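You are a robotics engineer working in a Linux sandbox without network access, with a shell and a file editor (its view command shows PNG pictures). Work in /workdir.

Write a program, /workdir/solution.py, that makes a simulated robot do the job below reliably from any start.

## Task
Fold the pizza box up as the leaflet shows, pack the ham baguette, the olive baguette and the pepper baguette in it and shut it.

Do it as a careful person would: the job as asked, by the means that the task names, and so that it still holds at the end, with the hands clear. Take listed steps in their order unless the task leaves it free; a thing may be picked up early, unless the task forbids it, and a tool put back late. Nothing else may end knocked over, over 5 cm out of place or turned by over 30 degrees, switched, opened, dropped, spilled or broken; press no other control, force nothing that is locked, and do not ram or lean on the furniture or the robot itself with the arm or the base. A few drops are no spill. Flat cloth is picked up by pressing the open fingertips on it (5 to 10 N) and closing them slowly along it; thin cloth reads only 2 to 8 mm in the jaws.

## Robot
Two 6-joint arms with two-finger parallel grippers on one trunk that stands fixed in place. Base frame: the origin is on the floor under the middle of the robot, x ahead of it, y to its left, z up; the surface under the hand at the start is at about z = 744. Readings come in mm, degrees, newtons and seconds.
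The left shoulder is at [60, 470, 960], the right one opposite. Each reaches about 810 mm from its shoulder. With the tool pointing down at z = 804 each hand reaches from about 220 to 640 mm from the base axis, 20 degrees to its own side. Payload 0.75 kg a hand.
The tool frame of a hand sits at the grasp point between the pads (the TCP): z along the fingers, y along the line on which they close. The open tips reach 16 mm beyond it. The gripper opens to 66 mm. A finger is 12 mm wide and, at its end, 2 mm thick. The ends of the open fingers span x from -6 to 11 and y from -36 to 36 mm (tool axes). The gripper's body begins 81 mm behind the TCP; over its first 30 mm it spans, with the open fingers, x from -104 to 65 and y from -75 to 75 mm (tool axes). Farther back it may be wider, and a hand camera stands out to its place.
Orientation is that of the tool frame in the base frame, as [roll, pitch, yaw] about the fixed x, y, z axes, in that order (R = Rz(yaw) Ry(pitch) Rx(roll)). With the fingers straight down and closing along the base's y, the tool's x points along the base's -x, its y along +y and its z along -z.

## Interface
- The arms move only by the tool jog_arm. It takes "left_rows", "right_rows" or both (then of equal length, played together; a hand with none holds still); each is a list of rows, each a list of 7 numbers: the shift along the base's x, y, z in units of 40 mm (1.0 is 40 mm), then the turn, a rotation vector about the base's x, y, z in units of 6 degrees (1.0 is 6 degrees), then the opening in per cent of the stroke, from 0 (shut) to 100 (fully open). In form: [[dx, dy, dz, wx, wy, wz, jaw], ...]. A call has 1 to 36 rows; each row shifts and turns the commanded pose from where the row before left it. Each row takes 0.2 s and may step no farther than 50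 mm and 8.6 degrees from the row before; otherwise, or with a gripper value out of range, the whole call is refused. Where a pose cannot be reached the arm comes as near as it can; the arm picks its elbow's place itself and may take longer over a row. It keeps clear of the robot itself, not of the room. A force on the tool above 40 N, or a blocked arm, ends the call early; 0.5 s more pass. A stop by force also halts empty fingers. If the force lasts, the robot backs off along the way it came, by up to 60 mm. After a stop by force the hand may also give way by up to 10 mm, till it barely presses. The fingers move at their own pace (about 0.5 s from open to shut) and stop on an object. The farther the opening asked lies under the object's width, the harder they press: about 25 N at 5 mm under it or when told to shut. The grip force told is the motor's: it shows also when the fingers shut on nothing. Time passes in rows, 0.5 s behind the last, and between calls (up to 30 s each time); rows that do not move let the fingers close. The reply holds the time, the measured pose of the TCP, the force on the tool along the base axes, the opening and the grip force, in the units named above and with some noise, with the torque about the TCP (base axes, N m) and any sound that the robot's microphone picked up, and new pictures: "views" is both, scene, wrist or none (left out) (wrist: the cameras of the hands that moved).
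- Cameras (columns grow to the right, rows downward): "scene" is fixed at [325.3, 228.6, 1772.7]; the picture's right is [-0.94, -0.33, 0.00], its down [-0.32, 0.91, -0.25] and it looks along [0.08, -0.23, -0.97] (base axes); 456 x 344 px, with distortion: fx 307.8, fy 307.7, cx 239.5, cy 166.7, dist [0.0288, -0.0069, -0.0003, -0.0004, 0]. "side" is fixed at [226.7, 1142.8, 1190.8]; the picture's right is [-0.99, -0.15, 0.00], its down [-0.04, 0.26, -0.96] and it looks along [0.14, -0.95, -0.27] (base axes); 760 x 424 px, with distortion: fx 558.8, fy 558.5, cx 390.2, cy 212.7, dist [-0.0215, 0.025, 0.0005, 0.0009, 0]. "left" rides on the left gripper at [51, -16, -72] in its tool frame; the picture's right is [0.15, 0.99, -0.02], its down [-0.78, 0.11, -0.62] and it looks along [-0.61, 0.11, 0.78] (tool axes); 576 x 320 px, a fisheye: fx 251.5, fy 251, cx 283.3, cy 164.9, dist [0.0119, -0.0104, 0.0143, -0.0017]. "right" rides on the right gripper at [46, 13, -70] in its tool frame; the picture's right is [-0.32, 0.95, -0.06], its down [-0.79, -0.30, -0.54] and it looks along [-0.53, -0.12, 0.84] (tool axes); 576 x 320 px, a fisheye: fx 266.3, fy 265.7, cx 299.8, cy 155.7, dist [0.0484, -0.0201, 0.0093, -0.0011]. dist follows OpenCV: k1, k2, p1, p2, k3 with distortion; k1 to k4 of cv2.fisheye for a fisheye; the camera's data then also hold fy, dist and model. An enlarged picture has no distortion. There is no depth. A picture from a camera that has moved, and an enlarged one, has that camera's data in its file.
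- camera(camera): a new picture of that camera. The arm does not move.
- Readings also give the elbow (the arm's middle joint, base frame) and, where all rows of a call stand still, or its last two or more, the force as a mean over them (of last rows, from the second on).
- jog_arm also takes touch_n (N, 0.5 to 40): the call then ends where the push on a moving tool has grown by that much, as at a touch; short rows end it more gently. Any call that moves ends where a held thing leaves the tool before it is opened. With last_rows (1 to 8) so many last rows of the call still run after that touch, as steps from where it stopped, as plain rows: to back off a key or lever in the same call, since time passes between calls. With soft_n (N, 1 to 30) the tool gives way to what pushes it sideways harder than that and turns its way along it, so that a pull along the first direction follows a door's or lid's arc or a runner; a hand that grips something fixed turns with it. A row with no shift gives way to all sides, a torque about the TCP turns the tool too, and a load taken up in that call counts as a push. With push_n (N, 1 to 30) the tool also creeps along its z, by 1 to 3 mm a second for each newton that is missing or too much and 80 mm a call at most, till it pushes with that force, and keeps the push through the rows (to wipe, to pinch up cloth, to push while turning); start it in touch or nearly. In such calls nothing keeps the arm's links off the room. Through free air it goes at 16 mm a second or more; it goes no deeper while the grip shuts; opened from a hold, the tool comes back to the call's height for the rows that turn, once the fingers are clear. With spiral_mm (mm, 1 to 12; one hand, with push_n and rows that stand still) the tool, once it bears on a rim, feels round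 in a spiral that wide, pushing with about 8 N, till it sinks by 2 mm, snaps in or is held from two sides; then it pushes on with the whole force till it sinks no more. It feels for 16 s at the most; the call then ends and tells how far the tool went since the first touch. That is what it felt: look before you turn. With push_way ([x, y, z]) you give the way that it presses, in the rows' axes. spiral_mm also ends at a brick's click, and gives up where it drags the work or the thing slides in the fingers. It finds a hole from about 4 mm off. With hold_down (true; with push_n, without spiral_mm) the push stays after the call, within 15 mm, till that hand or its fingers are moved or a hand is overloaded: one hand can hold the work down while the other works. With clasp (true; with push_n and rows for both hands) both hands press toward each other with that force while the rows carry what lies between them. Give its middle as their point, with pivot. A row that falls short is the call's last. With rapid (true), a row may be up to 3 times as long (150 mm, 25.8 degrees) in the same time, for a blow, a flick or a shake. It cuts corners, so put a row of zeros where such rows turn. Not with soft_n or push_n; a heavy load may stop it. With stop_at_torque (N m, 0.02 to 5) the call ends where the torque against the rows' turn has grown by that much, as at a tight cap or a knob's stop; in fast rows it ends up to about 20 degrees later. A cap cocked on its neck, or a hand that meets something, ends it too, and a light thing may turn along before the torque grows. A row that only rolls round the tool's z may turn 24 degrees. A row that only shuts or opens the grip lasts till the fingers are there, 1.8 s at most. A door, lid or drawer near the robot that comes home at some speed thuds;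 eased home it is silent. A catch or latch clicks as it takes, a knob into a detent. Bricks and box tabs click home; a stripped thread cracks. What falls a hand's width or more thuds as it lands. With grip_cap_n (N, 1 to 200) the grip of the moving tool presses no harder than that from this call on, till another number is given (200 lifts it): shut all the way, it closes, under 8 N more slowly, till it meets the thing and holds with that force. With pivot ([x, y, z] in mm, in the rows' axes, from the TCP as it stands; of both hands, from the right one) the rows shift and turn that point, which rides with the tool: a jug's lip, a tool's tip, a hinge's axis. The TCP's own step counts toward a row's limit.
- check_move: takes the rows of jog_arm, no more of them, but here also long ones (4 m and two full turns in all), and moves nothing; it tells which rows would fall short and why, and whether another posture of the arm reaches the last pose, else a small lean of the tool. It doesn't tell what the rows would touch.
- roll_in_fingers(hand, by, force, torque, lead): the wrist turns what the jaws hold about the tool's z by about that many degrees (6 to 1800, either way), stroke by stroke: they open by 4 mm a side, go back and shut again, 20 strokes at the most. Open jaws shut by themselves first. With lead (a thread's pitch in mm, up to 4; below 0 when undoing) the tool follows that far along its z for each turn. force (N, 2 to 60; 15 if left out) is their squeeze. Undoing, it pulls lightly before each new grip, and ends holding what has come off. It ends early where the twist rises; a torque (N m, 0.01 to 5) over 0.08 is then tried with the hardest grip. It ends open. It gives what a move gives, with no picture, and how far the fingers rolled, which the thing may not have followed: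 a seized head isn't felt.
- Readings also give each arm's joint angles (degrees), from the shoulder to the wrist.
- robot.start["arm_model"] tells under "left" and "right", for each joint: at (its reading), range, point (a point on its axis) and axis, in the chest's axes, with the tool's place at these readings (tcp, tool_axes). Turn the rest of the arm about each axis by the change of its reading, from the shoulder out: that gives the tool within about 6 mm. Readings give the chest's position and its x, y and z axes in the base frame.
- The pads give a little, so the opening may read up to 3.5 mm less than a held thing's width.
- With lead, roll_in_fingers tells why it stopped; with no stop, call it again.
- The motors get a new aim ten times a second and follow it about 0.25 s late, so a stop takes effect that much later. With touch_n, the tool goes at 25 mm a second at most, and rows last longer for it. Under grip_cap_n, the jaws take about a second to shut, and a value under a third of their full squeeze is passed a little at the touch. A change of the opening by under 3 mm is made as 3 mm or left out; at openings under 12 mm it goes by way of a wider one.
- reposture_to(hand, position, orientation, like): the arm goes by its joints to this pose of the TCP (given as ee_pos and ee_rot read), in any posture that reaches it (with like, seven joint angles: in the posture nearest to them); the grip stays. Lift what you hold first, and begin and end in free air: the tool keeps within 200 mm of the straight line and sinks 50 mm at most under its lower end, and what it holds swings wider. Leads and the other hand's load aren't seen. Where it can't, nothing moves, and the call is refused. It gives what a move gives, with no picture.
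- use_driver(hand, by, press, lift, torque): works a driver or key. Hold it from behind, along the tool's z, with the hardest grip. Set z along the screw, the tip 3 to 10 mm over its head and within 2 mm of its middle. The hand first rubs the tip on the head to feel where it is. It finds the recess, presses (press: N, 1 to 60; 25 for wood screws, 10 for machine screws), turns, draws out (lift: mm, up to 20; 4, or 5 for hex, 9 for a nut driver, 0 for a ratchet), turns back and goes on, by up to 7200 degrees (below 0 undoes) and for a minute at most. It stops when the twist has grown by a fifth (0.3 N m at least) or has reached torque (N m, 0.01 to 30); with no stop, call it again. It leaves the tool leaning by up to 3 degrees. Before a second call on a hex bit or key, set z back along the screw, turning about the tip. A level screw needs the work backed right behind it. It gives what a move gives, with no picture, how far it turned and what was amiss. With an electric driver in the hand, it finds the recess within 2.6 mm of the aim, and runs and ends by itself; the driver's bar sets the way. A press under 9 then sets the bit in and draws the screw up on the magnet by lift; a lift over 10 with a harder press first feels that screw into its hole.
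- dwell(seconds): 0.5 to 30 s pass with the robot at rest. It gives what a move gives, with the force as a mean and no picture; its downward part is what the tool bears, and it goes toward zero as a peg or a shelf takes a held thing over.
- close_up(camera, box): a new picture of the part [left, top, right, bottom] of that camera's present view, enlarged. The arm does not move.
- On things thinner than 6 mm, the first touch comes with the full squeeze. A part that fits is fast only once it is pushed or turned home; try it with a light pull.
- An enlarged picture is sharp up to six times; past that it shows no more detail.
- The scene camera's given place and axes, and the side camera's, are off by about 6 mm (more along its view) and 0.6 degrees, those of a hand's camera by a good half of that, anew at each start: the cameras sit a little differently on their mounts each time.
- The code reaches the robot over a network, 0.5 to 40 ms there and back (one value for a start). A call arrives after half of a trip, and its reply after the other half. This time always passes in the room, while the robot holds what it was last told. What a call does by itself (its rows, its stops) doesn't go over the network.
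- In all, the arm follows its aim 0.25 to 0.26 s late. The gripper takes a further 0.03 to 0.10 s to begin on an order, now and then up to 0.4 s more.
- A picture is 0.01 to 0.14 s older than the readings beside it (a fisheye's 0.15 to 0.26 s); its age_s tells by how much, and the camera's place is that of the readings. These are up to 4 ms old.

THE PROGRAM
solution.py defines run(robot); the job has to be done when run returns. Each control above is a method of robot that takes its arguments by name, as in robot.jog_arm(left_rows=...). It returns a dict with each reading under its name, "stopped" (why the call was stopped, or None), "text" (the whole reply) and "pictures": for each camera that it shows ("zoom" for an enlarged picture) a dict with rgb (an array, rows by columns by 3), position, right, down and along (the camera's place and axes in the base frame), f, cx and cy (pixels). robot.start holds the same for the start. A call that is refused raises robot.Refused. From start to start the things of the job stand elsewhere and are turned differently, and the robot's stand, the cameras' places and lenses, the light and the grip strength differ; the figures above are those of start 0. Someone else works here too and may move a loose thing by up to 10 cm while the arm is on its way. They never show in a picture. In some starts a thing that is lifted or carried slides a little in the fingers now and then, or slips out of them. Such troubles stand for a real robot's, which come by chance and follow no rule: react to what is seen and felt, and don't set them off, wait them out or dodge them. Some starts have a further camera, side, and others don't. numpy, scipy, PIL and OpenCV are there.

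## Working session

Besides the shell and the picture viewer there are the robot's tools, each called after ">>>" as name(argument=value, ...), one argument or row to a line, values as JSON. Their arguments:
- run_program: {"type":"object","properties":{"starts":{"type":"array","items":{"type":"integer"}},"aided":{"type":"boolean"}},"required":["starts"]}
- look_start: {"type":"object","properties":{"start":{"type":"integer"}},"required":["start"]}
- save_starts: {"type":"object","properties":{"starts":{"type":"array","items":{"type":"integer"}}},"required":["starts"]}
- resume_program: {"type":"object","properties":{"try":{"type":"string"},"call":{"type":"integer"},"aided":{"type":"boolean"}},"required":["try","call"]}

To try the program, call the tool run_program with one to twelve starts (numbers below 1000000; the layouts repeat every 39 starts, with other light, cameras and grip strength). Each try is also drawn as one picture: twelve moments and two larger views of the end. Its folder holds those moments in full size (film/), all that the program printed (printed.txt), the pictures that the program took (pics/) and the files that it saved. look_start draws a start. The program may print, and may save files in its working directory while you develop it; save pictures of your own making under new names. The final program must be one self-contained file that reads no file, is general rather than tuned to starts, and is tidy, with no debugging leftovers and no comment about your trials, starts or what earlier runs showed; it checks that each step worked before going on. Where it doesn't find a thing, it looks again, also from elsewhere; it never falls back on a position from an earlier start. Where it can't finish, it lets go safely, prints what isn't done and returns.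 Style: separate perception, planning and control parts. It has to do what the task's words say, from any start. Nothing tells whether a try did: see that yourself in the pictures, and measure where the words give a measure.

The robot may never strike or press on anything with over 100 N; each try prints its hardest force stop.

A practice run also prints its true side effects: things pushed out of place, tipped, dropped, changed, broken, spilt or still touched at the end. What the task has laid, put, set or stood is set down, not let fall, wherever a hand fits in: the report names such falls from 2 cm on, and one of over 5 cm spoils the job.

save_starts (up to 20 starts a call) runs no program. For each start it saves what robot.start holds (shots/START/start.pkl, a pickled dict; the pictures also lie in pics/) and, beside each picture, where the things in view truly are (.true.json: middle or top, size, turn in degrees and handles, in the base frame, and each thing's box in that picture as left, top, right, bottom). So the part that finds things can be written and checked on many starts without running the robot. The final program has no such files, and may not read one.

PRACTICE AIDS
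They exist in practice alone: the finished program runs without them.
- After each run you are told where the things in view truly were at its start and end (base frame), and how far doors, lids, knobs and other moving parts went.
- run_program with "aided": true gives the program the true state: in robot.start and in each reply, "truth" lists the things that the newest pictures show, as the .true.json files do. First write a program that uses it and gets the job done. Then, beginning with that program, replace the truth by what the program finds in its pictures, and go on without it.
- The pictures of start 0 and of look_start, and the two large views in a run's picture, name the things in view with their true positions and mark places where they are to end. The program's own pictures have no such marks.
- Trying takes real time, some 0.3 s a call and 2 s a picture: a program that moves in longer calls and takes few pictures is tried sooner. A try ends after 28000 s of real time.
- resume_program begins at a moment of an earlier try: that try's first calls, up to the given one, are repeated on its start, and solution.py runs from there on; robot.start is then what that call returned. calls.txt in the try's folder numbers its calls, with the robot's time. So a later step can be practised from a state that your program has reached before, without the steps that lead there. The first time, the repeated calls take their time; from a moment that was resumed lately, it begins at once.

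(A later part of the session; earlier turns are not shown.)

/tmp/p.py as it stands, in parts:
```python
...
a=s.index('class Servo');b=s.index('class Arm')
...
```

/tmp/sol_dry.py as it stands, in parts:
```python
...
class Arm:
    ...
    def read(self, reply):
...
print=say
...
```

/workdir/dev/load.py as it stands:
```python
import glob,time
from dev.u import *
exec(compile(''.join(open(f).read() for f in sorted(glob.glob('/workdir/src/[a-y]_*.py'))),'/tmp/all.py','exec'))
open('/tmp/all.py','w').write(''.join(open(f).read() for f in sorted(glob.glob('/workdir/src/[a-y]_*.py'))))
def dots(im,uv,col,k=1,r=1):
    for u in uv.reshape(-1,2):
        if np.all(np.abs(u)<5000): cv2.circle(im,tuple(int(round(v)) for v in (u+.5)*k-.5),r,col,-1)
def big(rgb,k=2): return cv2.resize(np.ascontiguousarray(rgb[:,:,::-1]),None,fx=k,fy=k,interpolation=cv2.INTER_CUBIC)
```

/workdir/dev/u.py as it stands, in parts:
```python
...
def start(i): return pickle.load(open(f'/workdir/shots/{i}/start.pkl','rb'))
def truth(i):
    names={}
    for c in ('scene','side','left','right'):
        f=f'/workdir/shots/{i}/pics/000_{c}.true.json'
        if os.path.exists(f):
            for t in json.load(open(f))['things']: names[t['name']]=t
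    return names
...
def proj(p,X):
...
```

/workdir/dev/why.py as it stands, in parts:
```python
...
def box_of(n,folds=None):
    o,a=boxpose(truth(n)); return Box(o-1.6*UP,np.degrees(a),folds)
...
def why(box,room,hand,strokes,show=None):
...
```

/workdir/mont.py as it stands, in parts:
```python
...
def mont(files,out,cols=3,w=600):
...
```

```bash
cd /workdir && cat > /tmp/a.py <<'E'
exec(open('/workdir/dev/why.py').read())
print(box_of(6).origin,box_of(6).yaw,truth(6)['pizza box']['yaw'])
ims=[]
for n in range(39):
    P=start(n)['pictures']
    if 'side' in P and P['side']['position'][0]>330: print(n,P['side']['position'],end=';'); ims.append((P['side']['position'][2]-P['side']['position'][0]*.5,n,P['side']))
ims.sort(key=lambda a:a[0]); out=[]
for _,n,p in ims[:3]:
    im=big(p['rgb'],3); u=(proj(p,[170,0,770])*3).astype(int); out.append(np.pad(im,((500,500),(500,500),(0,0)))[u[1]+500-250:u[1]+500+400,u[0]:u[0]+1000])
mont(out,'/tmp/m.png',3,480)
E
./py /tmp/a.py
```

```text
[ 344. -140.  732.] -64.9425515126089 115.0
6 [ 399.  853. 1254.];18 [  335. -1002.  1124.];21 [ 401.  863. 1057.];30 [ 416. 1087. 1152.];
```

View /tmp/m.png

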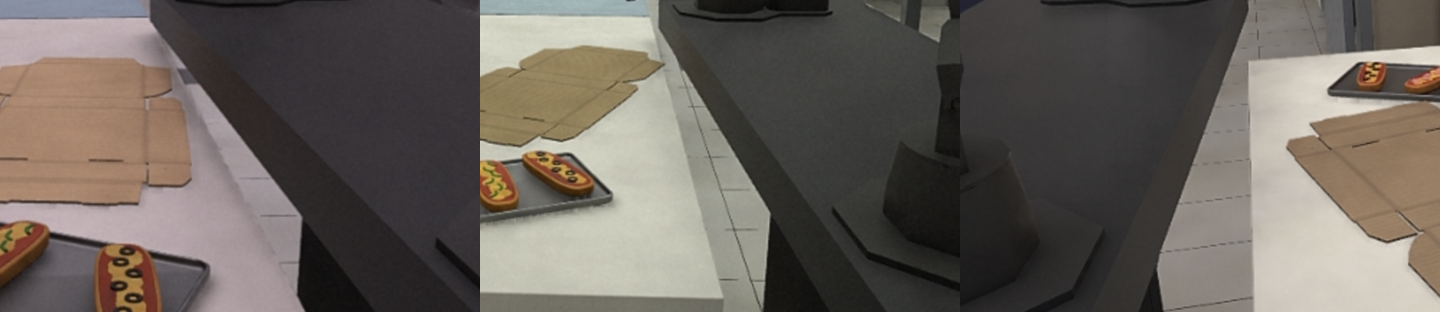

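```bash
cd /workdir && cat >> /tmp/a.py <<'E'
for (_,n,p),(x,y),(x2,y2) in zip(ims[:3],((302,230),(770-480,230),(1159-960,265)),((240,148),(720-480,130),(1200-960,150))):
    u=(proj(p,[170,0,770])*3).astype(int)
    def ray(x,y):
        px=(u+np.array([x,y])*1000/480-(500,250))/3; return (px[0]-p['cx'])/p['f']*np.array(p['right'])+(px[1]-p['cy'])/p['f']*np.array(p['down'])+p['along']
    r=ray(x,y); o=np.array(p['position']); s=-np.sign(o[1]); r2=ray(x2,y2)
    print('\n',n,[(Y,round((o+r*(s*Y-o[1])/r[1])[0])) for Y in (0,60,120,200,300)],'underside',o+r2*(170-o[0])/r2[0])
E
./py /tmp/a.py | tail -6
```

```text
6 [ 399.  853. 1254.];18 [  335. -1002.  1124.];21 [ 401.  863. 1057.];30 [ 416. 1087. 1152.];
 21 [(0, 92), (60, 70), (120, 49), (200, 20), (300, -16)] underside [170.   4. 739.]

 30 [(0, 89), (60, 71), (120, 53), (200, 29), (300, -1)] underside [170.   1. 756.]

 18 [(0, 99), (60, 84), (120, 70), (200, 51), (300, 28)] underside [170. -22. 739.]
```

```bash
cd /workdir && ls && wc -l src/*.py dev/dbg.py dev/e20.py && cat mk dry dryall sum
```

```text
__pycache__
dev
dry
dryall
last
mk
mont.py
old
part
pics
py
runs
shots
show
solution.py
src
start0
sum
   189 src/a_kin.py
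   133 src/b_box.py
   562 src/c_see.py
   368 src/d_stroke.py
   298 src/e_plan.py
   228 src/f_ctl.py
   358 src/g_job.py
   116 dev/dbg.py
    35 dev/e20.py
  2287 total
#!/bin/bash
cd /workdir; cat src/[a-y]_*.py dev/dbg.py > solution.py
[ -n "$RES" ] && python3 dev/res.py $RES >> solution.py
cat "$@" >> solution.py; python3 -m py_compile solution.py
./py dev/dry.py ${S:-12} 2>&1 | tail -${T:-8} | grep -v "^ *[~^]*$"
#!/bin/bash
# dry runs on many layouts, two at a time
cd /workdir; cp solution.py /tmp/sol_dry.py; mkdir -p /tmp/dry
echo ${@:-$(seq 0 38)} | tr ' ' '\n' | SOL=/tmp/sol_dry.py OMP_NUM_THREADS=1 OPENBLAS_NUM_THREADS=1 PYTHONPATH=/workdir:$PYTHONPATH xargs -P2 -I{} sh -c 'python3 dev/dry.py {} > /tmp/dry/{}.txt 2>&1'
for i in ${@:-$(seq 0 38)}; do echo "$i: $(grep '^ plan' /tmp/dry/$i.txt | grep -v 'P=1 ' | awk '{for(k=1;k<=NF;k++) if($k~/^P=/){printf "%s:%s ",$(k-1),$(k+2)}}')| $(grep -h 'TROUBLE\|Error\|Not done' /tmp/dry/$i.txt | tail -1) $(tail -1 /tmp/dry/$i.txt | cut -d' ' -f6-)"; done
#!/usr/bin/env python3
# compact summary of runs: steps, troubles, stops, fold misreadings
import sys,glob,re
for d in sorted(sum((glob.glob(f'/workdir/runs/{a}') for a in sys.argv[1:]),[])):
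    out=[]; last=''
    for l in open(d+'/out.txt'):
        l=l.strip(); s=None
        if l.startswith('=='): w=l.split(); step=f'\n  [{w[1]} {" ".join(x for x in w[2:] if x not in("the","in","baguette"))}]'
        elif l.startswith('Trouble'): s='!'+l.split(': ',1)[1][:44]
        elif l.startswith('Not done'): s='NOT DONE '+l[l.index('('):][:70]
        elif l.startswith('The box'): s='DONE'; step=''
        elif m:=re.match(r'fold (.*): (\S+) \((\S+)\) true (\S+)',l):
            if float(m[3])>3.5 and abs(float(m[2])-float(m[4]))>9: s=f'{m[1]} {m[2]}/{m[4]}({m[3]})'
        elif m:=re.match(r'# (\d+) .*stopped in row (\d+) \((.).*?: (.{8})',l):
            if 'held' not in l: s=f'#{m[1]}{m[3]} {m[4]}'
        elif m:=re.match(r'(\d+) see False (\S+)',l): s=f'{m[1]}:{m[2]}'
        elif 'room' in l and l.endswith('None'): s='noroom'
        if s and s!=last: out.append(step+' '+s); step=''; last=s
    print(d.split('/')[-1]+';'.join(out))
```

```bash
cd /workdir && cat src/a_kin.py src/b_box.py
```

```text
import re
from contextlib import suppress
from dataclasses import dataclass, field, replace
from functools import cached_property
from itertools import compress, permutations, product
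from random import random

import cv2
import numpy as np
from scipy.ndimage import map_coordinates
from scipy.optimize import least_squares
from scipy.spatial.distance import cdist
from scipy.spatial.transform import Rotation

# ======================================================================================
# Geometry and kinematics (millimetres and degrees throughout)
# ======================================================================================

HANDS = ("left", "right")
UP = np.array([0.0, 0.0, 1.0])
DOWN = np.diag([-1.0, 1.0, -1.0])
FLANGE = np.array([[0.0, 0.0, 1.0], [0.0, 1.0, 0.0], [-1.0, 0.0, 0.0]])
UPPER_ARM = np.array([60.0, 0.0, 300.0])
FOREARM = 300.0
HAND = 199.8
TIP = 16.0
STROKE = 66.0
JOINT_LOW = np.array([-120.0, -70.0, 26.0, -168.0, 16.0, -168.0])
JOINT_HIGH = np.array([120.0, 67.0, 160.0, 168.0, 121.0, 168.0])


def vec(*values):
    return np.array(values, float)


def unit(v):
    return v / np.maximum(np.linalg.norm(v, axis=-1, keepdims=True), 1e-12)


def sin(angle):
    return np.sin(np.radians(angle))


def cos(angle):
    return np.cos(np.radians(angle))


def atan2(y, x):
    return np.degrees(np.arctan2(y, x))


def wrap(angle, period=360.0):
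    return (angle + period / 2) % period - period / 2


def rx(angle):
    c, s = cos(angle), sin(angle)
    return np.array([[1, 0, 0], [0, c, -s], [0, s, c]])


def ry(angle):
    c, s = cos(angle), sin(angle)
    return np.array([[c, 0, s], [0, 1, 0], [-s, 0, c]])


def rz(angle):
    c, s = cos(angle), sin(angle)
    return np.array([[c, -s, 0], [s, c, 0], [0, 0, 1]])


def turn(rotvec):
    """Rotation matrix of a rotation vector."""
    return cv2.Rodrigues(np.radians(np.asarray(rotvec, float)))[0]


def turn_of(matrix):
    """Rotation vector of a rotation matrix."""
    return np.degrees(Rotation.from_matrix(matrix).as_rotvec())


def lean(heading, tilt):
    """Rotation that swings a downward tool's tip by `tilt` towards `heading`."""
    return turn(tilt * vec(sin(heading), -cos(heading), 0))


class Chain:
    """Kinematics of one six-joint arm."""

    def __init__(self, shoulder):
        self.shoulder = np.asarray(shoulder, float)

    def frames(self, q):
        """Points on and directions of the joint axes, then the TCP's place and axes."""
        r0 = rz(q[0])
        elbow = self.shoulder + r0 @ ry(q[1]) @ UPPER_ARM
        r2 = r0 @ ry(q[1] + q[2] - 90)
        wrist = elbow + FOREARM * r2[:, 0]
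        r4 = r2 @ rx(q[3]) @ ry(q[4])
        points = np.array([self.shoulder, self.shoulder, elbow, wrist, wrist, wrist])
        axes = np.array([UP, r0[:, 1], r0[:, 1], r2[:, 0], r4[:, 1], r4[:, 0]])
        return points, axes, wrist + HAND * r4[:, 0], r4 @ rx(q[5]) @ FLANGE

    def pose(self, q):
        return self.frames(q)[2:]

    def jacobian(self, q):
        points, axes, tcp, _ = self.frames(q)
        return np.c_[np.radians(np.cross(axes, tcp - points)), axes].T

    def gravity(self, q):
        """Approximate torque of the arm's own weight on each joint."""
        points, axes, tcp, rot = self.frames(q)
        masses = ((0.79, points[1] + 0.69 * (points[2] - points[1]), 2),
                  (0.73, points[2] + 0.62 * (points[3] - points[2]), 3),
                  (0.72, tcp + rot @ vec(-10, 0, -100), 6))
        torque = np.zeros(6)
        for mass, centre, n in masses:
            arm = centre - points[:n]
            torque[:n] += 9.81e-3 * mass * (arm[:, 0] * axes[:n, 1] - arm[:, 1] * axes[:n, 0])
        return torque

    def joints(self, tcp, rot):
        """Joint angles (elbow up, wrist bent down) for any number of poses; NaN if out of reach."""
        wrist = tcp - HAND * rot[..., 2] - self.shoulder
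        upper, span = np.linalg.norm(UPPER_ARM), np.linalg.norm(wrist, axis=-1)
        span = np.where((span > 60) & (span < upper + FOREARM - 0.5), span, np.nan)
        crook = atan2(UPPER_ARM[0], UPPER_ARM[2])
        rise = np.degrees(np.arccos((upper ** 2 + span ** 2 - FOREARM ** 2) / (2 * upper * span)))
        bend = np.degrees(np.arccos((upper ** 2 + FOREARM ** 2 - span ** 2) / (2 * upper * FOREARM)))
        q0 = atan2(wrist[..., 1], wrist[..., 0])
        q1 = 90 - atan2(wrist[..., 2], np.hypot(wrist[..., 0], wrist[..., 1])) - rise - crook
        q2 = 180 - bend + crook
        c0, s0, c2, s2 = (f(a)[..., None] for a in (q0, q1 + q2 - 90) for f in (cos, sin))
        x, y, z = np.moveaxis(rot @ FLANGE.T, -2, 0)
        x, y = c0 * x + s0 * y, c0 * y - s0 * x
        x, z = c2 * x - s2 * z, s2 * x + c2 * z
        q4 = atan2(np.hypot(x[..., 1], x[..., 2]), x[..., 0])
        return np.stack([q0, q1, q2, atan2(y[..., 0], -z[..., 0]), q4, atan2(x[..., 1], x[..., 2])], -1)

    def bones(self, q):
        """Points along the forearm and on into the hand."""
        points, _, tcp, _ = self.frames(q)
        return np.r_[np.linspace(points[2], points[3], 9), np.linspace(points[3], tcp, 6)[1:3]]

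    def tip_pose(self, q):
        tcp, rot = self.pose(q)
        return tcp + TIP * rot[:, 2], rot

    def solve(self, tip, rot):
        return self.joints(tip - TIP * rot[..., 2], rot)


# The hand's rail, motor, bracket and camera, as blocks in tool axes from between the fingertips.
HAND_PARTS = np.array([[[-30, -75, -121], [30, 75, -97]], [[-33, -33, -250], [33, 33, -121]],
                       [[-104, -22, -158], [-30, 22, -108]], [[30, -28, -115], [66, 28, -78]]], float)


def finger_size(depth):
    """Half the width, and the thickness, of a finger so far behind its tip."""
    return np.minimum(6 + 0.35 * depth, 27), np.minimum(2 + 0.43 * depth, 26)


def finger_points(gap, depths):
    return np.array([(sx * finger_size(d)[0], sy * (gap / 2 + finger_size(d)[1]), -d)
                     for d in depths for sx in (-1, 1) for sy in (-1, 1)])


BODY_POINTS = np.array([corner for part in HAND_PARTS for corner in product(*part.T)]
                       + [(x, y, -97) for x in (-30, 30) for y in (-40, 0, 40)]
                       + [(x, y, -185) for x in (-33, 33) for y in (-33, 33)] + [(0, -75, -97), (0, 75, -97)])
SHUT_HAND, OPEN_HAND = (np.r_[finger_points(gap, (0, 15, 32, 57)), BODY_POINTS] for gap in (0, STROKE))


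def hand_points(tips, rots, gaps):
    """Points on the hand's surface, for each of several poses."""
    shapes = SHUT_HAND + (OPEN_HAND - SHUT_HAND) * (gaps / STROKE)[:, None, None]
    return tips[:, None] + shapes @ rots.transpose(0, 2, 1)


def hand_distance(points, tips, rots, gaps, spared=0.0):
    """Distance of points from the hand in each of several poses; the `spared` end of the fingers is left out."""
    x, y, z = np.moveaxis((points - tips[:, None]) @ rots, -1, 0)
    width, thickness = finger_size(np.maximum(-z, 0))
    beyond = np.abs(y) - gaps[:, None] / 2
    distance = np.maximum.reduce([np.abs(x) - width, -beyond, beyond - thickness, z + spared, -97 - z])
    for low, high in HAND_PARTS:
        faces = [np.maximum(a - v, v - b) for v, a, b in zip((x, y, z), low, high)]
        distance = np.minimum(distance, np.maximum.reduce(faces))
    return distance

# ======================================================================================
# The box: its cut, in the frame of its base (x to the far side, y to the front wall)
# ======================================================================================

CARD = 3.2


def mirrored(half):
    return half + [(-x, y) for x, y in reversed(half)]


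def cut_panels():
    """Each panel's parent, a point on its crease, its way from the crease, and its flat outline."""
    panels = {
        "base": (None, (0, 0), (0, 1), mirrored([(91.5, -96.5), (91.5, 96.5)])),
        "front": ("base", (0, 96.5), (0, 1), mirrored([(93, 96.5), (93, 144.5)])),
        "rim": ("front", (0, 144.5), (0, 1), mirrored([(88.6, 144.5), (88.6, 151.4)])),
        "inner": ("rim", (0, 151.4), (0, 1), mirrored([(88.6, 151.4), (86, 196.4)])),
        "back": ("base", (0, -96.5), (0, -1), mirrored([(91, -145), (91, -96.5)])),
        "lid": ("back", (0, -145), (0, -1), mirrored([(87.3, -326.2), (87.3, -145)])),
        "flap": ("lid", (0, -326.2), (0, -1), mirrored([(70.7, -365.3), (82, -326.2)]))}
    for s, side in ((1, "far"), (-1, "near")):
        for name, parent, crease, way, outline in (
                (side, "base", (91.5, 0), (1, 0), [(91.5, -93.2), (139.5, -93.2), (139.5, 93.2), (91.5, 93.2)]),
                (side + " front ear", side, (116.3, 93.2), (0, 1),
                 [(94.8, 93.2), (137.9, 93.2), (137.9, 132.5), (128, 152.3), (94.8, 152.3)]),
                (side + " back ear", side, (116.3, -93.2), (0, -1),
                 [(94.8, -147.5), (128, -147.5), (137.9, -129), (137.9, -93.2), (94.8, -93.2)]),
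                (side + " wing", "lid", (87.3, -236), (1, 0),
                 [(87.3, -318.5), (127.2, -304.3), (127.2, -194), (120.5, -180), (112, -166.5), (102.5, -156.5),
                  (87.3, -150.5)])):
            panels[name] = (parent, (s * crease[0], crease[1]), (s * way[0], way[1]),
                            [(s * x, y) for x, y in outline][::s])
    return {name: (parent, vec(*crease, 0), vec(*way, 0), np.c_[outline, np.zeros(len(outline))])
            for name, (parent, crease, way, outline) in panels.items()}


def outline_points(outline, step):
    """Points along a closed outline, and the outward normal at each."""
    points, normals = [], []
    for a, b in zip(outline, np.roll(outline, -1, 0)):
        count = int(np.ceil(np.linalg.norm(b - a) / step))
        points += [a + (b - a) * (i + 0.5) / count for i in range(count)]
        normals += [np.cross(unit(b - a), UP)] * count
    return np.array(points), np.array(normals)


PANELS = cut_panels()
SURFACES = {name: np.concatenate([outline, outline_points(outline, 10)[0],
                                  outline_points((outline + outline.mean(0)) / 2, 30)[0]])
            for name, (_, _, _, outline) in PANELS.items()}


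class Box:
    """Where the box stands (the table's point under its middle) and how far each crease is folded."""

    def __init__(self, origin, yaw, folds=None):
        self.origin, self.yaw = np.array(origin, float), float(yaw)
        self.folds = dict(folds or dict.fromkeys(PANELS, 0.0))

    @property
    def rot(self):
        return rz(self.yaw)

    def at(self, x, y, z=0.0):
        return self.origin + self.rot @ vec(x, y, z)

    def local(self, points):
        return (points - self.origin) @ self.rot

    def folded(self, changes):
        return Box(self.origin, self.yaw, {**self.folds, **changes})

    def frame(self, name):
        """Rotation and shift that take a panel's flat coordinates to the base frame."""
        parent, crease, way, _ = PANELS[name]
        if parent is None:
            return self.rot, self.origin + CARD / 2 * UP
        rot, shift = self.frame(parent)
        fold = turn(self.folds[name] * vec(way[1], -way[0], 0))
        return rot @ fold, shift + rot @ (crease - fold @ crease)

    def place(self, name, points):
        rot, shift = self.frame(name)
        return np.asarray(points, float) @ rot.T + shift


    def crease(self, name):
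        """A crease's middle and its axes: out to the unfolded panel, along the crease, and to the inside."""
        parent, crease, way, _ = PANELS[name]
        return self.place(parent, crease), self.frame(parent)[0] @ np.c_[way, np.cross(UP, way), UP]

    def surface(self):
        return np.concatenate([self.place(name, points) for name, points in SURFACES.items()])

    def standing(self):
        return [wall for wall in ("far", "near", "front") if self.folds[wall] > 65]

    def at_origin(self):
        return Box(np.zeros(3), 0, self.folds)


class Block:
    """A convex obstacle, as planes with outward normals."""

    def __init__(self, normals, points):
        self.normals = unit(np.array(normals, float))
        self.offsets = (self.normals * points).sum(1)

    def distance(self, points):
        return (self.normals @ points.reshape(-1, 3).T - self.offsets[:, None]).max(0).reshape(points.shape[:-1])


def upright_block(centre, yaw, size, slanted=False):
    """A block standing on `centre`; a slanted one slopes down to its own -y edge."""
    normals = np.r_[np.eye(3), -np.eye(3)[:2]]
    points = normals * size * vec(0.5, 0.5, 1)
    if slanted:
        normals[4] = 0, -size[2], size[1]
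    return Block(normals @ rz(yaw).T, centre + points @ rz(yaw).T)


def hull_block(points):
    """The upright prism round points."""
    corners = points[cv2.convexHull(points[:, :2].astype(np.float32), returnPoints=False)[:, 0]]
    return Block(np.cross(np.roll(corners, -1, 0) - corners, UP), corners)


def platform_blocks(table_height):
    """The robot's platform, with the margin that it keeps from it; flat card fits a little way under its front."""
    return [Block([(1, 0, 0), UP, -UP], [vec(180, 0, 0), 845 * UP, (table_height + 12) * UP]),
            Block([(1, 0, 0), UP], [vec(100, 0, 0), 845 * UP])]
```

```bash
cd /workdir && cat src/c_see.py
```

```text
# ======================================================================================
# Perception: pictures, and the things on the table
# ======================================================================================

TABLE_HEIGHT = 742.0
LEAFLET = vec(420, 193, 265)
TRAY = vec(161, 261, 28)
LOAF = vec(125, 44, 16)


def grid(*axes):
    return np.stack(np.meshgrid(*axes, indexing="ij"), -1).reshape(-1, len(axes)).astype(float)


def ramp(values, low, high):
    return np.clip((values - low) / (high - low), 0, 1)


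def sample(image, pixels):
    return map_coordinates(image, [pixels[..., 1], pixels[..., 0]], order=1)


def paint(image, pixels, value):
    cv2.fillConvexPoly(image, cv2.convexHull(np.int32(pixels.round())), value)


class Picture:
    """A picture with its camera's pose, and maps of what its pixels show, judged against the table's colour.

    Warmth is 0 for the table, 1 for the card and more for the food; dark pixels are neither tan nor clear.
    """

    def __init__(self, data, white=None, card=0.42):
        self.position, self.axes = vec(*data["position"]), np.c_[data["right"], data["down"], data["along"]]
        self.focal, self.centre = vec(data["f"], data.get("fy", data["f"])), vec(data["cx"], data["cy"])
        self.fisheye, self.dist = data.get("model") == "fisheye", data.get("dist", np.zeros(5))
        rgb = cv2.GaussianBlur(np.float32(data["rgb"]), (0, 0), 0.7)
        self.white, self.card = self.table_colour(rgb) if white is None else white, card
        self.red, self.green, self.blue = np.moveaxis(rgb / self.white + 0.06, -1, 0)
        self.warmth = np.log(self.red / self.blue) / card
        self.tan = ramp(self.warmth, 0.33, 0.67) * ramp(self.red, 0.26, 0.34)
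        self.clear = ramp(self.warmth, 0.67, 0.33) * ramp(self.red, 0.42, 0.52)
        self.food = ramp(self.warmth, 1.15, 1.5) * self.tan

    def table_colour(self, rgb):
        pixels = self.project(grid(range(250, 700, 10), range(-450, 450, 10), [TABLE_HEIGHT]))
        colours = np.stack([sample(channel, pixels) for channel in np.moveaxis(rgb, -1, 0)], -1)
        blue = colours[:, 2]
        return np.median(colours[blue >= np.percentile(blue[blue > 0], 75)], axis=0)

    def project(self, points):
        local, k = (points - self.position) @ self.axes, self.dist
        radius = np.hypot(local[..., 0], local[..., 1]) + 1e-9
        if self.fisheye:
            r = np.arctan2(radius, local[..., 2])
            r = r * np.polyval([*k[3::-1], 1], np.minimum(r, 1.5) ** 2)
        else:
            r = radius / np.maximum(local[..., 2], 1)
            r = r * np.polyval([k[4], k[1], k[0], 1], np.minimum(r, 1.2) ** 2)
        return self.centre + self.focal * local[..., :2] * (r / radius)[..., None]

    def scale(self, points):
        """Pixels to a millimetre."""
        return self.focal[0] / np.linalg.norm(points - self.position, axis=-1)

    @cached_property
    def grain(self):
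        """Strength and doubled direction of the edges in and round the card, and where they can be told."""
        known = cv2.erode(np.minimum(self.tan + self.clear, 1), np.ones((5, 5)))
        slopes = [np.gradient(cv2.GaussianBlur(image, (0, 0), 0.8)) for image in (np.log(self.red), 0.4 * self.warmth)]
        doubled = sum((x + 1j * y) ** 2 for y, x in slopes)
        doubled *= known * cv2.dilate(self.tan, np.ones((5, 5))) / (np.abs(doubled) + 0.035 ** 2)
        return [cv2.GaussianBlur(part, (0, 0), 1.5) for part in (doubled.real, doubled.imag, known)]

    def across(self, points, tangents, outwards):
        """Where edges lie in the picture, their outward normals there, and the pixels they move a millimetre."""
        pixels = self.project(points)
        rates = self.project(points[:, None] + 0.1 * np.eye(3)) / 0.1 - pixels[:, None] / 0.1
        normals = unit((tangents[:, None] @ rates)[:, 0, ::-1] * (1, -1))
        rates = (rates @ normals[..., None])[..., 0]
        signs = np.sign((rates * outwards).sum(1))[:, None]
        return pixels, signs * normals, signs * rates


def find_steps(image, inside, outside, pixels, normals, reach, least):
    """How far along each normal the image steps down from `inside` to `outside`; NaN where it doesn't."""
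    offsets = np.arange(-np.ceil(np.max(reach)) - 3, np.ceil(np.max(reach)) + 3.1, 0.5)
    lines = pixels[:, None] + offsets[:, None] * normals[:, None]
    aside = 2 * normals[:, None, ::-1] * (1, -1)
    one, other = (values[:, 3:-9] - values[:, 9:-3] for values in sample(image, np.array([lines + aside, lines - aside])))
    drops, offsets = (one + other) / 2, offsets[6:-6]
    valid = ((sample(inside, lines[:, :-12]) > 0.5) & (sample(outside, lines[:, 12:]) > 0.5)
             & (np.minimum(one, other) > np.maximum(least, 0.6 * drops)) & (np.abs(offsets) <= np.c_[reach]))
    peaks = (valid * drops * (1 - 0.5 * np.abs(offsets) / np.c_[reach])).argmax(1)
    weights = np.maximum(drops, 0) ** 4 * (np.abs(offsets - offsets[peaks, None]) <= 2) + 1e-12
    return np.where(valid.any(1), weights @ offsets / weights.sum(1), np.nan)


def finger_edges():
    """Points, tangents and outward normals of the open fingers' outline, as the hand's camera sees it."""
    edges = np.array([[(13.5, 45.1, -24), (8.5, 35.2, 0), (1, 0, 0)], [(8.5, 33, 0.8), (-1.7, 33, 0.8), (0, 0, 1)],
                      [(-1.7, 33, 0), (-6, 33, -24), (-1, 0, 0)]])
    return np.array([(a + t * (b - a), unit(b - a), out) for a, b, out in np.r_[edges, edges * (1, -1, 1)]
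                     for t in np.linspace(0.2, 0.8, 7)]).transpose(1, 0, 2)


def camera_mount(picture, tip, rot):
    """Place and axes of a hand's camera in the tool's axes, set right by the fingertips; and whether they showed."""
    points, tangents, outwards = finger_edges() @ rot.T
    shift, dark = np.zeros(3), ramp(picture.red, 0.45, 0.35)
    for reach in (28, 20, 12, 6, 3, 3):
        pixels, normals, rates = picture.across(tip + shift + points, tangents, outwards)
        offsets = find_steps(-picture.red, dark, 1 - dark, pixels, normals, reach, 0.08)
        weights = np.nan_to_num(1 / (1 + (2 * offsets / reach) ** 2))
        shift += np.linalg.solve(rates.T * weights @ rates + np.eye(3) / 9,
                                 rates.T @ (weights * np.nan_to_num(offsets)) - shift / 9)
    return ((picture.position - tip - shift) @ rot, rot.T @ picture.axes), weights.mean() > 0.6


def posed(points, poses):
    """Points set down at each of several poses (x, y, z, yaw)."""
    c, s = cos(poses[..., 3:]), sin(poses[..., 3:])
    x, y, z = points.T
    return poses[..., None, :3] + np.stack([c * x - s * y, s * x + c * y, z + 0 * c], -1)


class Pattern:
    """Points on a thing, and points beside it, by which it is found in a map of a picture."""

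    def __init__(self, inside, outside):
        self.points = np.r_[inside, outside]
        self.weights = np.r_[np.full(len(inside), 1 / len(inside)), np.full(len(outside), -1 / len(outside))]

    def score(self, picture, image, poses):
        return np.concatenate([sample(image, picture.project(posed(self.points, part))) @ self.weights
                               for part in np.array_split(poses, len(poses) // 2000 + 1)])

    def find(self, picture, image, poses, step, swing):
        """The best pose, and its score, from first guesses that lie `step` mm and `swing` degrees apart."""
        moves = grid(*[(-1, 0, 1)] * 2, [0], (-1, 0, 1))
        scale = picture.scale(poses[:, :3].mean(0))
        for level in range(6):
            scores = self.score(picture, cv2.GaussianBlur(image, (0, 0), scale * max(step / 2, 3)), poses)
            best = poses[np.argsort(-scores)[:24 >> level or 1]]
            step, swing = step / 2, swing / 2
            poses = (best[:, None] + moves * (step, step, 0, swing)).reshape(-1, 4)
        return best[0], scores.max()


def around(centre, reach, step, yaws):
    offsets = np.arange(-reach, reach + 1, step)
    return np.r_[centre, 0] + grid(offsets, offsets, [0], yaws)


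def find_leaflet(picture, image, height):
    """The leaflet's pose, by its three rows of drawings and the paper between them."""
    def on_sheet(places):
        return np.array([(x, rise * cos(60) - LEAFLET[1] / 2, rise * sin(60)) for x, rise in places])

    drawings = [*product((-153, -50, 48, 150), (140, 225)), *product((-160, -130, -45, -5, 110, 144), (45, 62))]
    paper = [*product((-195, -101, 0, 99, 195), (100, 182, 270)), *product((-90, 50, 72, 180, 198), (25, 50, 75))]
    guesses = grid(range(460, 1000, 16), range(-640, 640, 16), [height], range(-138, -41, 8))
    return Pattern(on_sheet(drawings), on_sheet(paper)).find(picture, image, guesses, 16, 8)


def loaf_outline(length, width):
    """Points round a baguette."""
    angles, straight = np.arange(15, 360, 30), (length - width) / 2
    ends = np.c_[np.sign(cos(angles)) * straight + width / 2 * cos(angles), width / 2 * sin(angles), 0 * angles]
    return np.r_[ends, grid(np.linspace(-0.8, 0.8, 7) * straight, (-width / 2, width / 2), [0])]


def find_loaves(picture, guesses, count):
    """The poses of the baguettes that lie near any of the guesses."""
    pattern, image, loaves = Pattern(loaf_outline(112, 34), loaf_outline(138, 54)), picture.food.copy(), []
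    while len(loaves) < count:
        pose, score = pattern.find(picture, image, guesses, 12, 15)
        if score < 0.3:
            break
        loaves.append(pose)
        paint(image, picture.project(posed(pattern.points, pose)), 0)
    return loaves


def name_loaves(picture, loaves):
    """Tell three baguettes apart: ham is the least yellow, and pepper greener than olive."""
    tops = picture.project(posed(grid(range(-45, 46, 2), range(-10, 11, 2), [7]), np.array(loaves)))
    red, green, blue = (sample(channel, tops) for channel in (picture.red, picture.green, picture.blue))
    ham = np.percentile(green / blue, 25, axis=1).argmin()
    olive, pepper = sorted({0, 1, 2} - {ham}, key=lambda i: np.percentile(green[i] / red[i] * green[i], 25))
    return {"ham": loaves[ham], "olive": loaves[olive], "pepper": loaves[pepper]}


def follow_loaves(loaves, expected):
    """Tell baguettes apart by where they were last, allowing that one has been moved."""
    def strain(order):
        return sum(np.linalg.norm(loaf[:2] - place[:2]) ** 0.5 for loaf, place in zip(order, expected.values()))

    return dict(zip(expected, min(permutations(loaves), key=strain)))


def rectangle(size, count=2):
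    along = np.linspace(-0.5, 0.5, count)
    return np.r_[grid((-0.5, 0.5), along, [0]), grid(along, (-0.5, 0.5), [0])] * size


def find_tray(picture, centre):
    """The pose and size of the tray that lies about `centre`, by its rim, which is darker than the table."""
    def best(guesses, sizes, swing):
        finds = [(*Pattern(rectangle(size - 6, 16), rectangle(size + 14, 16)).find(picture, image, guesses, 8, swing), size)
                 for size in sizes]
        return max(finds, key=lambda find: find[1])[::2]

    brightest = cv2.dilate(np.minimum(picture.red, 1.1), np.ones([2 * int(9 * picture.scale(centre)) + 3] * 2))
    image, parts = ramp(picture.red / brightest, 0.9, 0.6) * (brightest > 0.5), np.linspace(0.9, 1.1, 6)
    pose, _ = best(around(centre, 104, 8, range(-90, 90, 6)), np.outer(parts, TRAY), 6)
    return best(around(pose[:3], 24, 8, pose[3] + vec(-3, 0, 3)), grid(parts, parts, [1]) * TRAY, 3)


# ======================================================================================
# Perception: the box's pose and folds, and the errors of cameras and arms
# ======================================================================================


def lineage(name):
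    return [name, *lineage(PANELS[name][0])] if PANELS[name][0] else []


def slab_planes(outline):
    normals = np.cross(unit(np.roll(outline, -1, 0) - outline), UP)
    planes = np.r_[np.c_[normals, (normals * outline).sum(1)], [(0, 0, 1, CARD / 2), (0, 0, -1, CARD / 2)]]
    return np.resize(planes, (9, 4))


PANEL_NAMES = list(PANELS)
SLABS = np.array([slab_planes(panel[3]) for panel in PANELS.values()])
MOVED_BY = np.array([[other in lineage(name) for other in PANELS] for name in PANELS])
EDGES = np.concatenate([np.insert(np.hstack(outline_points(panel[3], 7)), 6, i, axis=1)
                        for i, panel in enumerate(PANELS.values())])


def moved_with(names):
    """Which panels move when the named creases do."""
    return MOVED_BY[:, [PANEL_NAMES.index(name) for name in names]].any(1)


class Contour:
    """Points on the edges of the box's panels that are in sight from `eye`."""

    def __init__(self, box, eye, panels=None):
        rots, shifts = (np.array(parts) for parts in zip(*map(box.frame, PANELS)))
        self.normals = SLABS[..., :3] @ rots.transpose(0, 2, 1)
        self.heights = SLABS[..., 3] + (self.normals @ (shifts - eye)[..., None])[..., 0]
        edges = EDGES if panels is None else EDGES[panels[EDGES[:, 6].astype(int)]]
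        panel = edges[:, 6].astype(int)
        points, outwards = ((rots[panel] @ edges[:, i:i + 3, None])[..., 0] for i in (0, 3))
        faces, rays = rots[panel, :, 2], points + shifts[panel] - eye
        rays += CARD / 2 * faces * np.sign((rays * faces).sum(1) * -(rays * outwards).sum(1))[:, None]
        tangents = np.cross(faces, outwards)
        aside = unit(np.cross(tangents, rays))
        aside *= np.sign((aside * outwards).sum(1))[:, None]
        lengths = np.linalg.norm(rays, axis=1)
        near, far = (self.hits(unit(rays + np.c_[room] * aside)) for room in (0.5, 1.5 + lengths / 200))
        depth = np.minimum(near, far)
        turned = np.abs((faces * rots[depth.argmin(1), :, 2]).sum(1)) < cos(25)
        seen = (near.min(1) > lengths - 3) & (turned | (depth.min(1) > lengths + 12))
        self.points, self.tangents, self.outwards = (v[seen] for v in (eye + rays, tangents, aside))
        self.panel, self.against_table = panel[seen], np.isinf(depth.min(1))[seen]

    def hits(self, rays):
        """How far each ray goes till it meets each panel."""
        slopes = (rays @ self.normals.reshape(-1, 3).T).reshape(len(rays), -1, 9) + 1e-12
        lengths = self.heights / slopes
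        enter, leave = np.where(slopes < 0, lengths, 0).max(2), np.where(slopes > 0, lengths, np.inf).min(2)
        return np.where(enter < leave, enter, np.inf)


def box_pattern(box, picture):
    contour = Contour(box, picture.position)
    return Pattern(*(box.local(contour.points + room * contour.outwards)[contour.against_table][::2] for room in (-7, 7)))


def fold_evidence(box, pictures, name):
    """How well a panel, and those that hang on it, match the edges in the pictures."""
    total = 0.0
    for picture in pictures:
        contour = Contour(box, picture.position, MOVED_BY[:, PANEL_NAMES.index(name)])
        pixels, normals, _ = picture.across(contour.points, contour.tangents, contour.outwards)
        (x, y), (straight, slanted, known) = normals.T, (sample(part, pixels) for part in picture.grain)
        inside, outside = (picture.project(contour.points + room * contour.outwards) for room in (-2.5, 4))
        wrong = sample(picture.clear, inside) + contour.against_table * sample(picture.tan, outside)
        spacing = np.linalg.norm(picture.project(contour.points + 7 * contour.tangents) - pixels, axis=1)
        total += np.minimum(spacing / 5, 1) @ (straight * (x * x - y * y) + slanted * 2 * x * y - 0.15 * known - 0.3 * wrong)
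    return total


def find_fold(box, pictures, name, spans):
    """A crease's angle within its span, and by how much that matches better than clearly different ones.

    A wall can only be told together with the strip that hangs on it, so that strip's angles are given too.
    """
    strip = {"front": ("rim", "inner"), "back": ("lid",)}.get(name, ())
    names, columns = (name, *strip), [0] + [1] * len(strip)

    def scores(options):
        evidence = [fold_evidence(box.folded(dict(zip(names, angles))), pictures, name) for angles in options]
        return evidence - np.abs(options - [box.folds[crease] for crease in names]).mean(1) / 60

    steps = (5, 2) if strip else (3,)
    options = grid(*(np.arange(*spans[crease], step) for crease, step in zip(names, steps)))[:, columns]
    coarse = scores(options)
    near = options[coarse.argmax()] + grid(*[range(-2, 3)] * len(steps))[:, columns]
    fine = scores(near)
    best = near[fine.argmax()]
    return dict(zip(names, best)), fine.max() - coarse[np.abs((options - best).sum(1)) > 12].max()


def box_mask(box, picture):
    mask = np.zeros(picture.red.shape, np.uint8)
    for i, (name, panel) in enumerate(PANELS.items()):
        outline = np.linspace(panel[3], np.roll(panel[3], -1, 0), 8, endpoint=False, axis=1).reshape(-1, 3)
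        for face in (-CARD / 2, CARD / 2):
            pixels = np.clip(picture.project(box.place(name, outline + face * UP)), -5000, 5000)
            cv2.fillPoly(mask, [np.int32(16 * pixels)], 1, shift=4)
    return mask


def twists(points, axes):
    """Velocity at the origin and rate of turn, for a degree about each axis."""
    return np.radians(np.c_[np.cross(points, axes), axes])


class Tracker:
    """A Kalman filter over the box's pose and folds, the scene camera's mount, and the arms' joint errors.

    An arm's error has a lasting part, and a passing one that changes with its posture.
    """

    POSE, PLACE, FOLDS, SCENE = np.r_[:4], np.r_[0, 1, 3], np.r_[4:19], np.r_[19:25]
    LASTING = {"left": np.r_[25:31], "right": np.r_[31:37]}
    PASSING = {"left": np.r_[37:43], "right": np.r_[43:49]}
    PLAY = vec(0.15, 0.15, 0.2, 0.4, 0.3, 0.5)

    def __init__(self, chains, pose):
        self.chains, self.mean, self.locked = chains, np.r_[pose, np.zeros(45)], {}
        self.cov = np.diag(np.r_[30, 30, 8, 5, [0.3] * 15, 6, 6, 10, [0.6] * 3, [1.5, 1, 1, 4, 2, 4] * 2,
                                 self.PLAY, self.PLAY] ** 2)

    @property
    def box(self):
        return Box(self.mean[:3], self.mean[3], zip(PANELS, self.mean[self.FOLDS]))

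    def joint_error(self, hand):
        return self.mean[self.LASTING[hand]] + self.mean[self.PASSING[hand]]

    def assume(self, which, values, spread):
        """Forget what was known of some numbers."""
        self.mean[which], self.cov[which], self.cov[:, which] = values, 0, 0
        self.loosen(which, spread)

    def loosen(self, which, spread):
        self.cov[which, which] += np.square(spread)

    def assume_folds(self, folds):
        self.mean[self.FOLDS] = list(self.box.folded(folds).folds.values())

    def predict(self):
        """Allow for what happens between two looks: the arms move, the box shifts, and creases give."""
        self.assume_folds(self.locked)
        raised = moved_with(compress(PANELS, self.mean[self.FOLDS] > 7))
        loose = raised & ~np.isin(PANEL_NAMES, list(self.locked))
        self.assume(self.FOLDS, raised * self.mean[self.FOLDS], np.where(loose, 3, 0.4))
        self.loosen(self.PLACE, (7, 7, 2))
        for hand in HANDS:
            self.assume(self.PASSING[hand], 0, self.PLAY)

    def place_camera(self, view):
        """Put a view's camera where it is now thought to be; returns how each number moves it."""
        moves = np.zeros((len(self.mean), 6))
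        if view.camera in HANDS:
            points, axes, tcp, rot = self.chains[view.camera].frames(view.joints + self.joint_error(view.camera))
            view.picture.position, view.picture.axes = tcp + rot @ (view.mount[0] + TIP * UP), rot @ view.mount[1]
            moves[self.LASTING[view.camera]] = moves[self.PASSING[view.camera]] = twists(points, axes)
        else:
            shift, swing = self.mean[self.SCENE].reshape(2, 3)
            view.picture.position, view.picture.axes = view.mount[0] + shift, turn(swing) @ view.mount[1]
            moves[self.SCENE] = np.r_[np.eye(3, 6), twists(view.picture.position, np.eye(3))]
        return moves

    def measure(self, view, panels, part):
        """The outline's offsets (in units of their noise), how each number changes them, and which are not hidden."""
        moves, box, picture = -self.place_camera(view), self.box, view.picture
        moves[self.POSE] = np.r_[np.eye(3, 6), twists(box.origin, UP[None])]
        middles, axes = zip(*map(box.crease, PANEL_NAMES[1:]))
        moves[self.FOLDS[1:]] = twists(np.array(middles), -np.array(axes)[:, :, 1])
        contour = Contour(box, picture.position, panels)
        pixels, normals, rates = picture.across(contour.points, contour.tangents, contour.outwards)
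        known = picture.tan + picture.clear
        use = contour.against_table & (sample(known, pixels + 3 * normals) * sample(known, pixels - 3 * normals) > 0.6)
        slopes = np.c_[rates, np.cross(contour.points, rates)][use] @ moves.T
        slopes[:, self.FOLDS] *= MOVED_BY[contour.panel[use]]
        if not use.any():
            return np.zeros(0), slopes, np.zeros(0)
        noise = np.hypot(0.7, 0.7 * picture.scale(contour.points[use]))
        reach = 2.5 * noise + part * np.minimum(2.5 * np.sqrt((slopes @ self.cov * slopes).sum(1)), 50)
        offsets = find_steps(picture.warmth, picture.tan * (picture.warmth < 1.6), picture.clear,
                             pixels[use], normals[use], reach, 0.15)
        return offsets / noise, slopes / noise[:, None], reach / noise

    def fit(self, views, panels=None):
        """Update from the box's outline; returns the share of it that matches, and the new covariance."""
        prior, information = self.mean.copy(), np.linalg.inv(self.cov)
        for part in (1, 1, 0.6, 0.35, 0.2, 0.1, 0, 0):
            measured = [self.measure(view, panels, part) for view in views]
            offsets, slopes, reach = (np.concatenate(parts) for parts in zip(*measured))
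            weights = np.nan_to_num(0.25 / (1 + (2.5 * offsets / reach) ** 2) ** 2) / (reach / 2.5)
            total = information + slopes.T * weights @ slopes
            self.mean += np.linalg.solve(total, slopes.T @ (weights * np.nan_to_num(offsets))
                                         + information @ (prior - self.mean))
        return [np.abs(m[0]) < 1.5 for m in measured], np.linalg.inv(total)


@dataclass
class View:
    camera: str
    picture: Picture
    mount: tuple
    joints: np.ndarray = None


class Eyes:
    """Takes pictures, and keeps each camera's colours and mount, and which creases have moved unseen."""

    def __init__(self, rig):
        self.rig, self.tracker, self.tray, self.unsure = rig, None, None, {}
        self.colours, self.mounts = {}, {}
        self.overview = self.view("scene", rig.robot.start["pictures"]["scene"]).picture

    def view(self, camera, data):
        picture = Picture(data, *self.colours.get(camera, ()))
        self.colours[camera] = picture.white, picture.card
        view = View(camera, picture, (picture.position, picture.axes))
        if camera in HANDS:
            arm = self.rig.arms[camera]
            mount, sure = self.mounts.get(camera) or camera_mount(picture, *arm.chain.tip_pose(arm.q_read))
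            self.mounts[camera] = sure and (mount, sure)
            view = View(camera, picture, mount, arm.q_read)
        if self.tracker:
            self.tracker.place_camera(view)
        return view

    def take(self, camera):
        return self.view(camera, self.rig.call("camera", camera=camera)["pictures"][camera])

    def close_up(self, points):
        pixels, size = self.overview.project(points), vec(*self.overview.red.shape[::-1])
        half = size * min((np.ptp(pixels, axis=0) / 2 / size).max() + 0.05, 0.5)
        middle = np.clip((pixels.min(0) + pixels.max(0)) / 2, half, size - half)
        reply = self.rig.call("close_up", camera="scene", box=[int(v) for v in (*middle - half, *middle + half)])
        return self.view("scene", reply["pictures"]["zoom"])

    def learn_colours(self, view):
        """Take the colours of card and table from both sides of the blank's outline."""
        picture = view.picture
        contour = Contour(self.tracker.box, picture.position)
        card, table = (sample(picture.warmth, pixels)[sample(shown, pixels) > 0.5] for pixels, shown in (
            (picture.project(contour.points - 12 * contour.outwards), picture.tan),
            (picture.project(contour.points + 12 * contour.outwards), picture.clear)))
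        if min(len(card), len(table)) > 30:
            cast = np.exp(np.median(table) * picture.card * vec(0.5, 0, -0.5))
            self.colours[view.camera] = picture.white * cast, picture.card * (np.median(card) - np.median(table))

    def update(self, views):
        """Fit the box to the views and tell whether it matches the first; others that it doesn't are left out."""
        tracker = self.tracker
        tracker.predict()
        before = tracker.mean.copy()
        while True:
            matches, cov = tracker.fit(views, ~moved_with(self.unsure))
            first, *shares = [(match.sum() + 8) / (len(match) + 8) for match in matches]
            if min(shares, default=1) > 0.6:
                break
            tracker.mean = before.copy()
            views = views[:1] + [view for view, share in zip(views[1:], shares) if share > min(shares)]
        if first < 0.72 or sum(map(sum, matches)) < 30:
            tracker.mean = before
            return False
        tracker.cov = cov
        for hand, arm in self.rig.arms.items():
            arm.zero_error = tracker.joint_error(hand)
        return True

    def expect(self, *strokes):
        """Note the creases that strokes will move, the chief one first, with the span that each may be left in."""
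        box, keys = self.tracker.box, [key for stroke in strokes for key in stroke.keys]
        self.unsure = {}
        for name in (strokes[0].touches[0], *compress(PANELS, moved_with(strokes[0].touches))):
            angles = [box.folds[name], *(key.folds[name] for key in keys if name in key.folds)]
            self.unsure[name] = min(angles) - 18, max(angles) + 15

    def find_folds(self, views, spans):
        """Measure creases, each within its span; returns the ones that showed clearly."""
        clear = []
        for name in PANELS:
            if name in spans and name not in (*self.tracker.locked, *clear):
                folds, margin = find_fold(self.tracker.box, [view.picture for view in views], name, spans)
                if margin > 3.5:
                    self.tracker.assume_folds(folds)
                    clear += folds
        return clear

    def find_box(self):
        """Search the whole table for the box, in about the shape that it is thought to have."""
        picture, known = self.take("scene").picture, self.tracker
        box = known.box if known else Box(vec(400, 0, TABLE_HEIGHT), 0)
        yaws = box.yaw + (np.arange(-42, 43, 6) if known else np.arange(-180, 180, 6))
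        guesses = grid(range(180, 680, 16), range(-480, 400, 16), box.origin[2:], yaws)
        pose, score = box_pattern(box, picture).find(picture, picture.tan - picture.clear, guesses, 16, 6)
        if score < 0.6:
            return False
        self.tracker = known or Tracker(self.rig.chains, pose)
        before = self.tracker.mean.copy()
        self.tracker.assume(Tracker.PLACE, pose[Tracker.PLACE], (15, 15, 4))
        views = [self.close_up(self.tracker.box.surface())]
        if self.update(views):
            return True
        if known:
            self.tracker.fit(views, ~moved_with(self.unsure))
            self.find_folds(views, {name: (-15, angle + 30) for name, angle in list(box.folds.items())[1:]} | self.unsure)
            if self.update(views):
                return True
        self.tracker.mean = before
        self.tracker = known
        return False

    def find_room(self, expected, count):
        """The leaflet's pose, the tray's pose and size, and the poses by name of the `count` baguettes in sight."""
        box, picture = self.tracker.box, self.take("scene").picture
        guesses = grid(range(160, 760, 12), range(-600, 600, 12), [box.origin[2] + LOAF[2]], range(0, 180, 15))
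        loaves, others = find_loaves(picture, guesses, count), box_mask(box, picture)
        for loaf in loaves:
            paint(others, picture.project(posed(loaf_outline(150, 70), loaf)), 1)
        leaflet, score = find_leaflet(picture, (picture.tan - picture.clear) * (1 - others), box.origin[2])
        near = loaves if self.tray is None else [*loaves, self.tray]
        if score < 0.9 or not near:
            return None
        guesses = guesses[cdist(guesses[:, :2], np.array(near)[:, :2]).min(1) < 150]
        picture = self.close_up(guesses[:, :3]).picture
        loaves = find_loaves(picture, guesses, count)
        if len(loaves) < count:
            return None
        centre = np.mean(loaves, axis=0) if self.tray is None else self.tray
        self.tray, size = find_tray(picture, vec(*centre[:2], box.origin[2] + 11))
        named = name_loaves(picture, loaves) if loaves and not expected else follow_loaves(loaves, expected)
        return leaflet, (self.tray, size), named

    def find_loaf(self, hand, loaf):
        """A baguette's pose as the hand's camera sees it, if it still lies about where it did."""
        found = find_loaves(self.take(hand).picture, around(loaf[:3], 12, 12, loaf[3] + vec(-15, 0, 15)), 1)
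        return found[0] if found and np.linalg.norm(found[0] - loaf) < 18 else None
```

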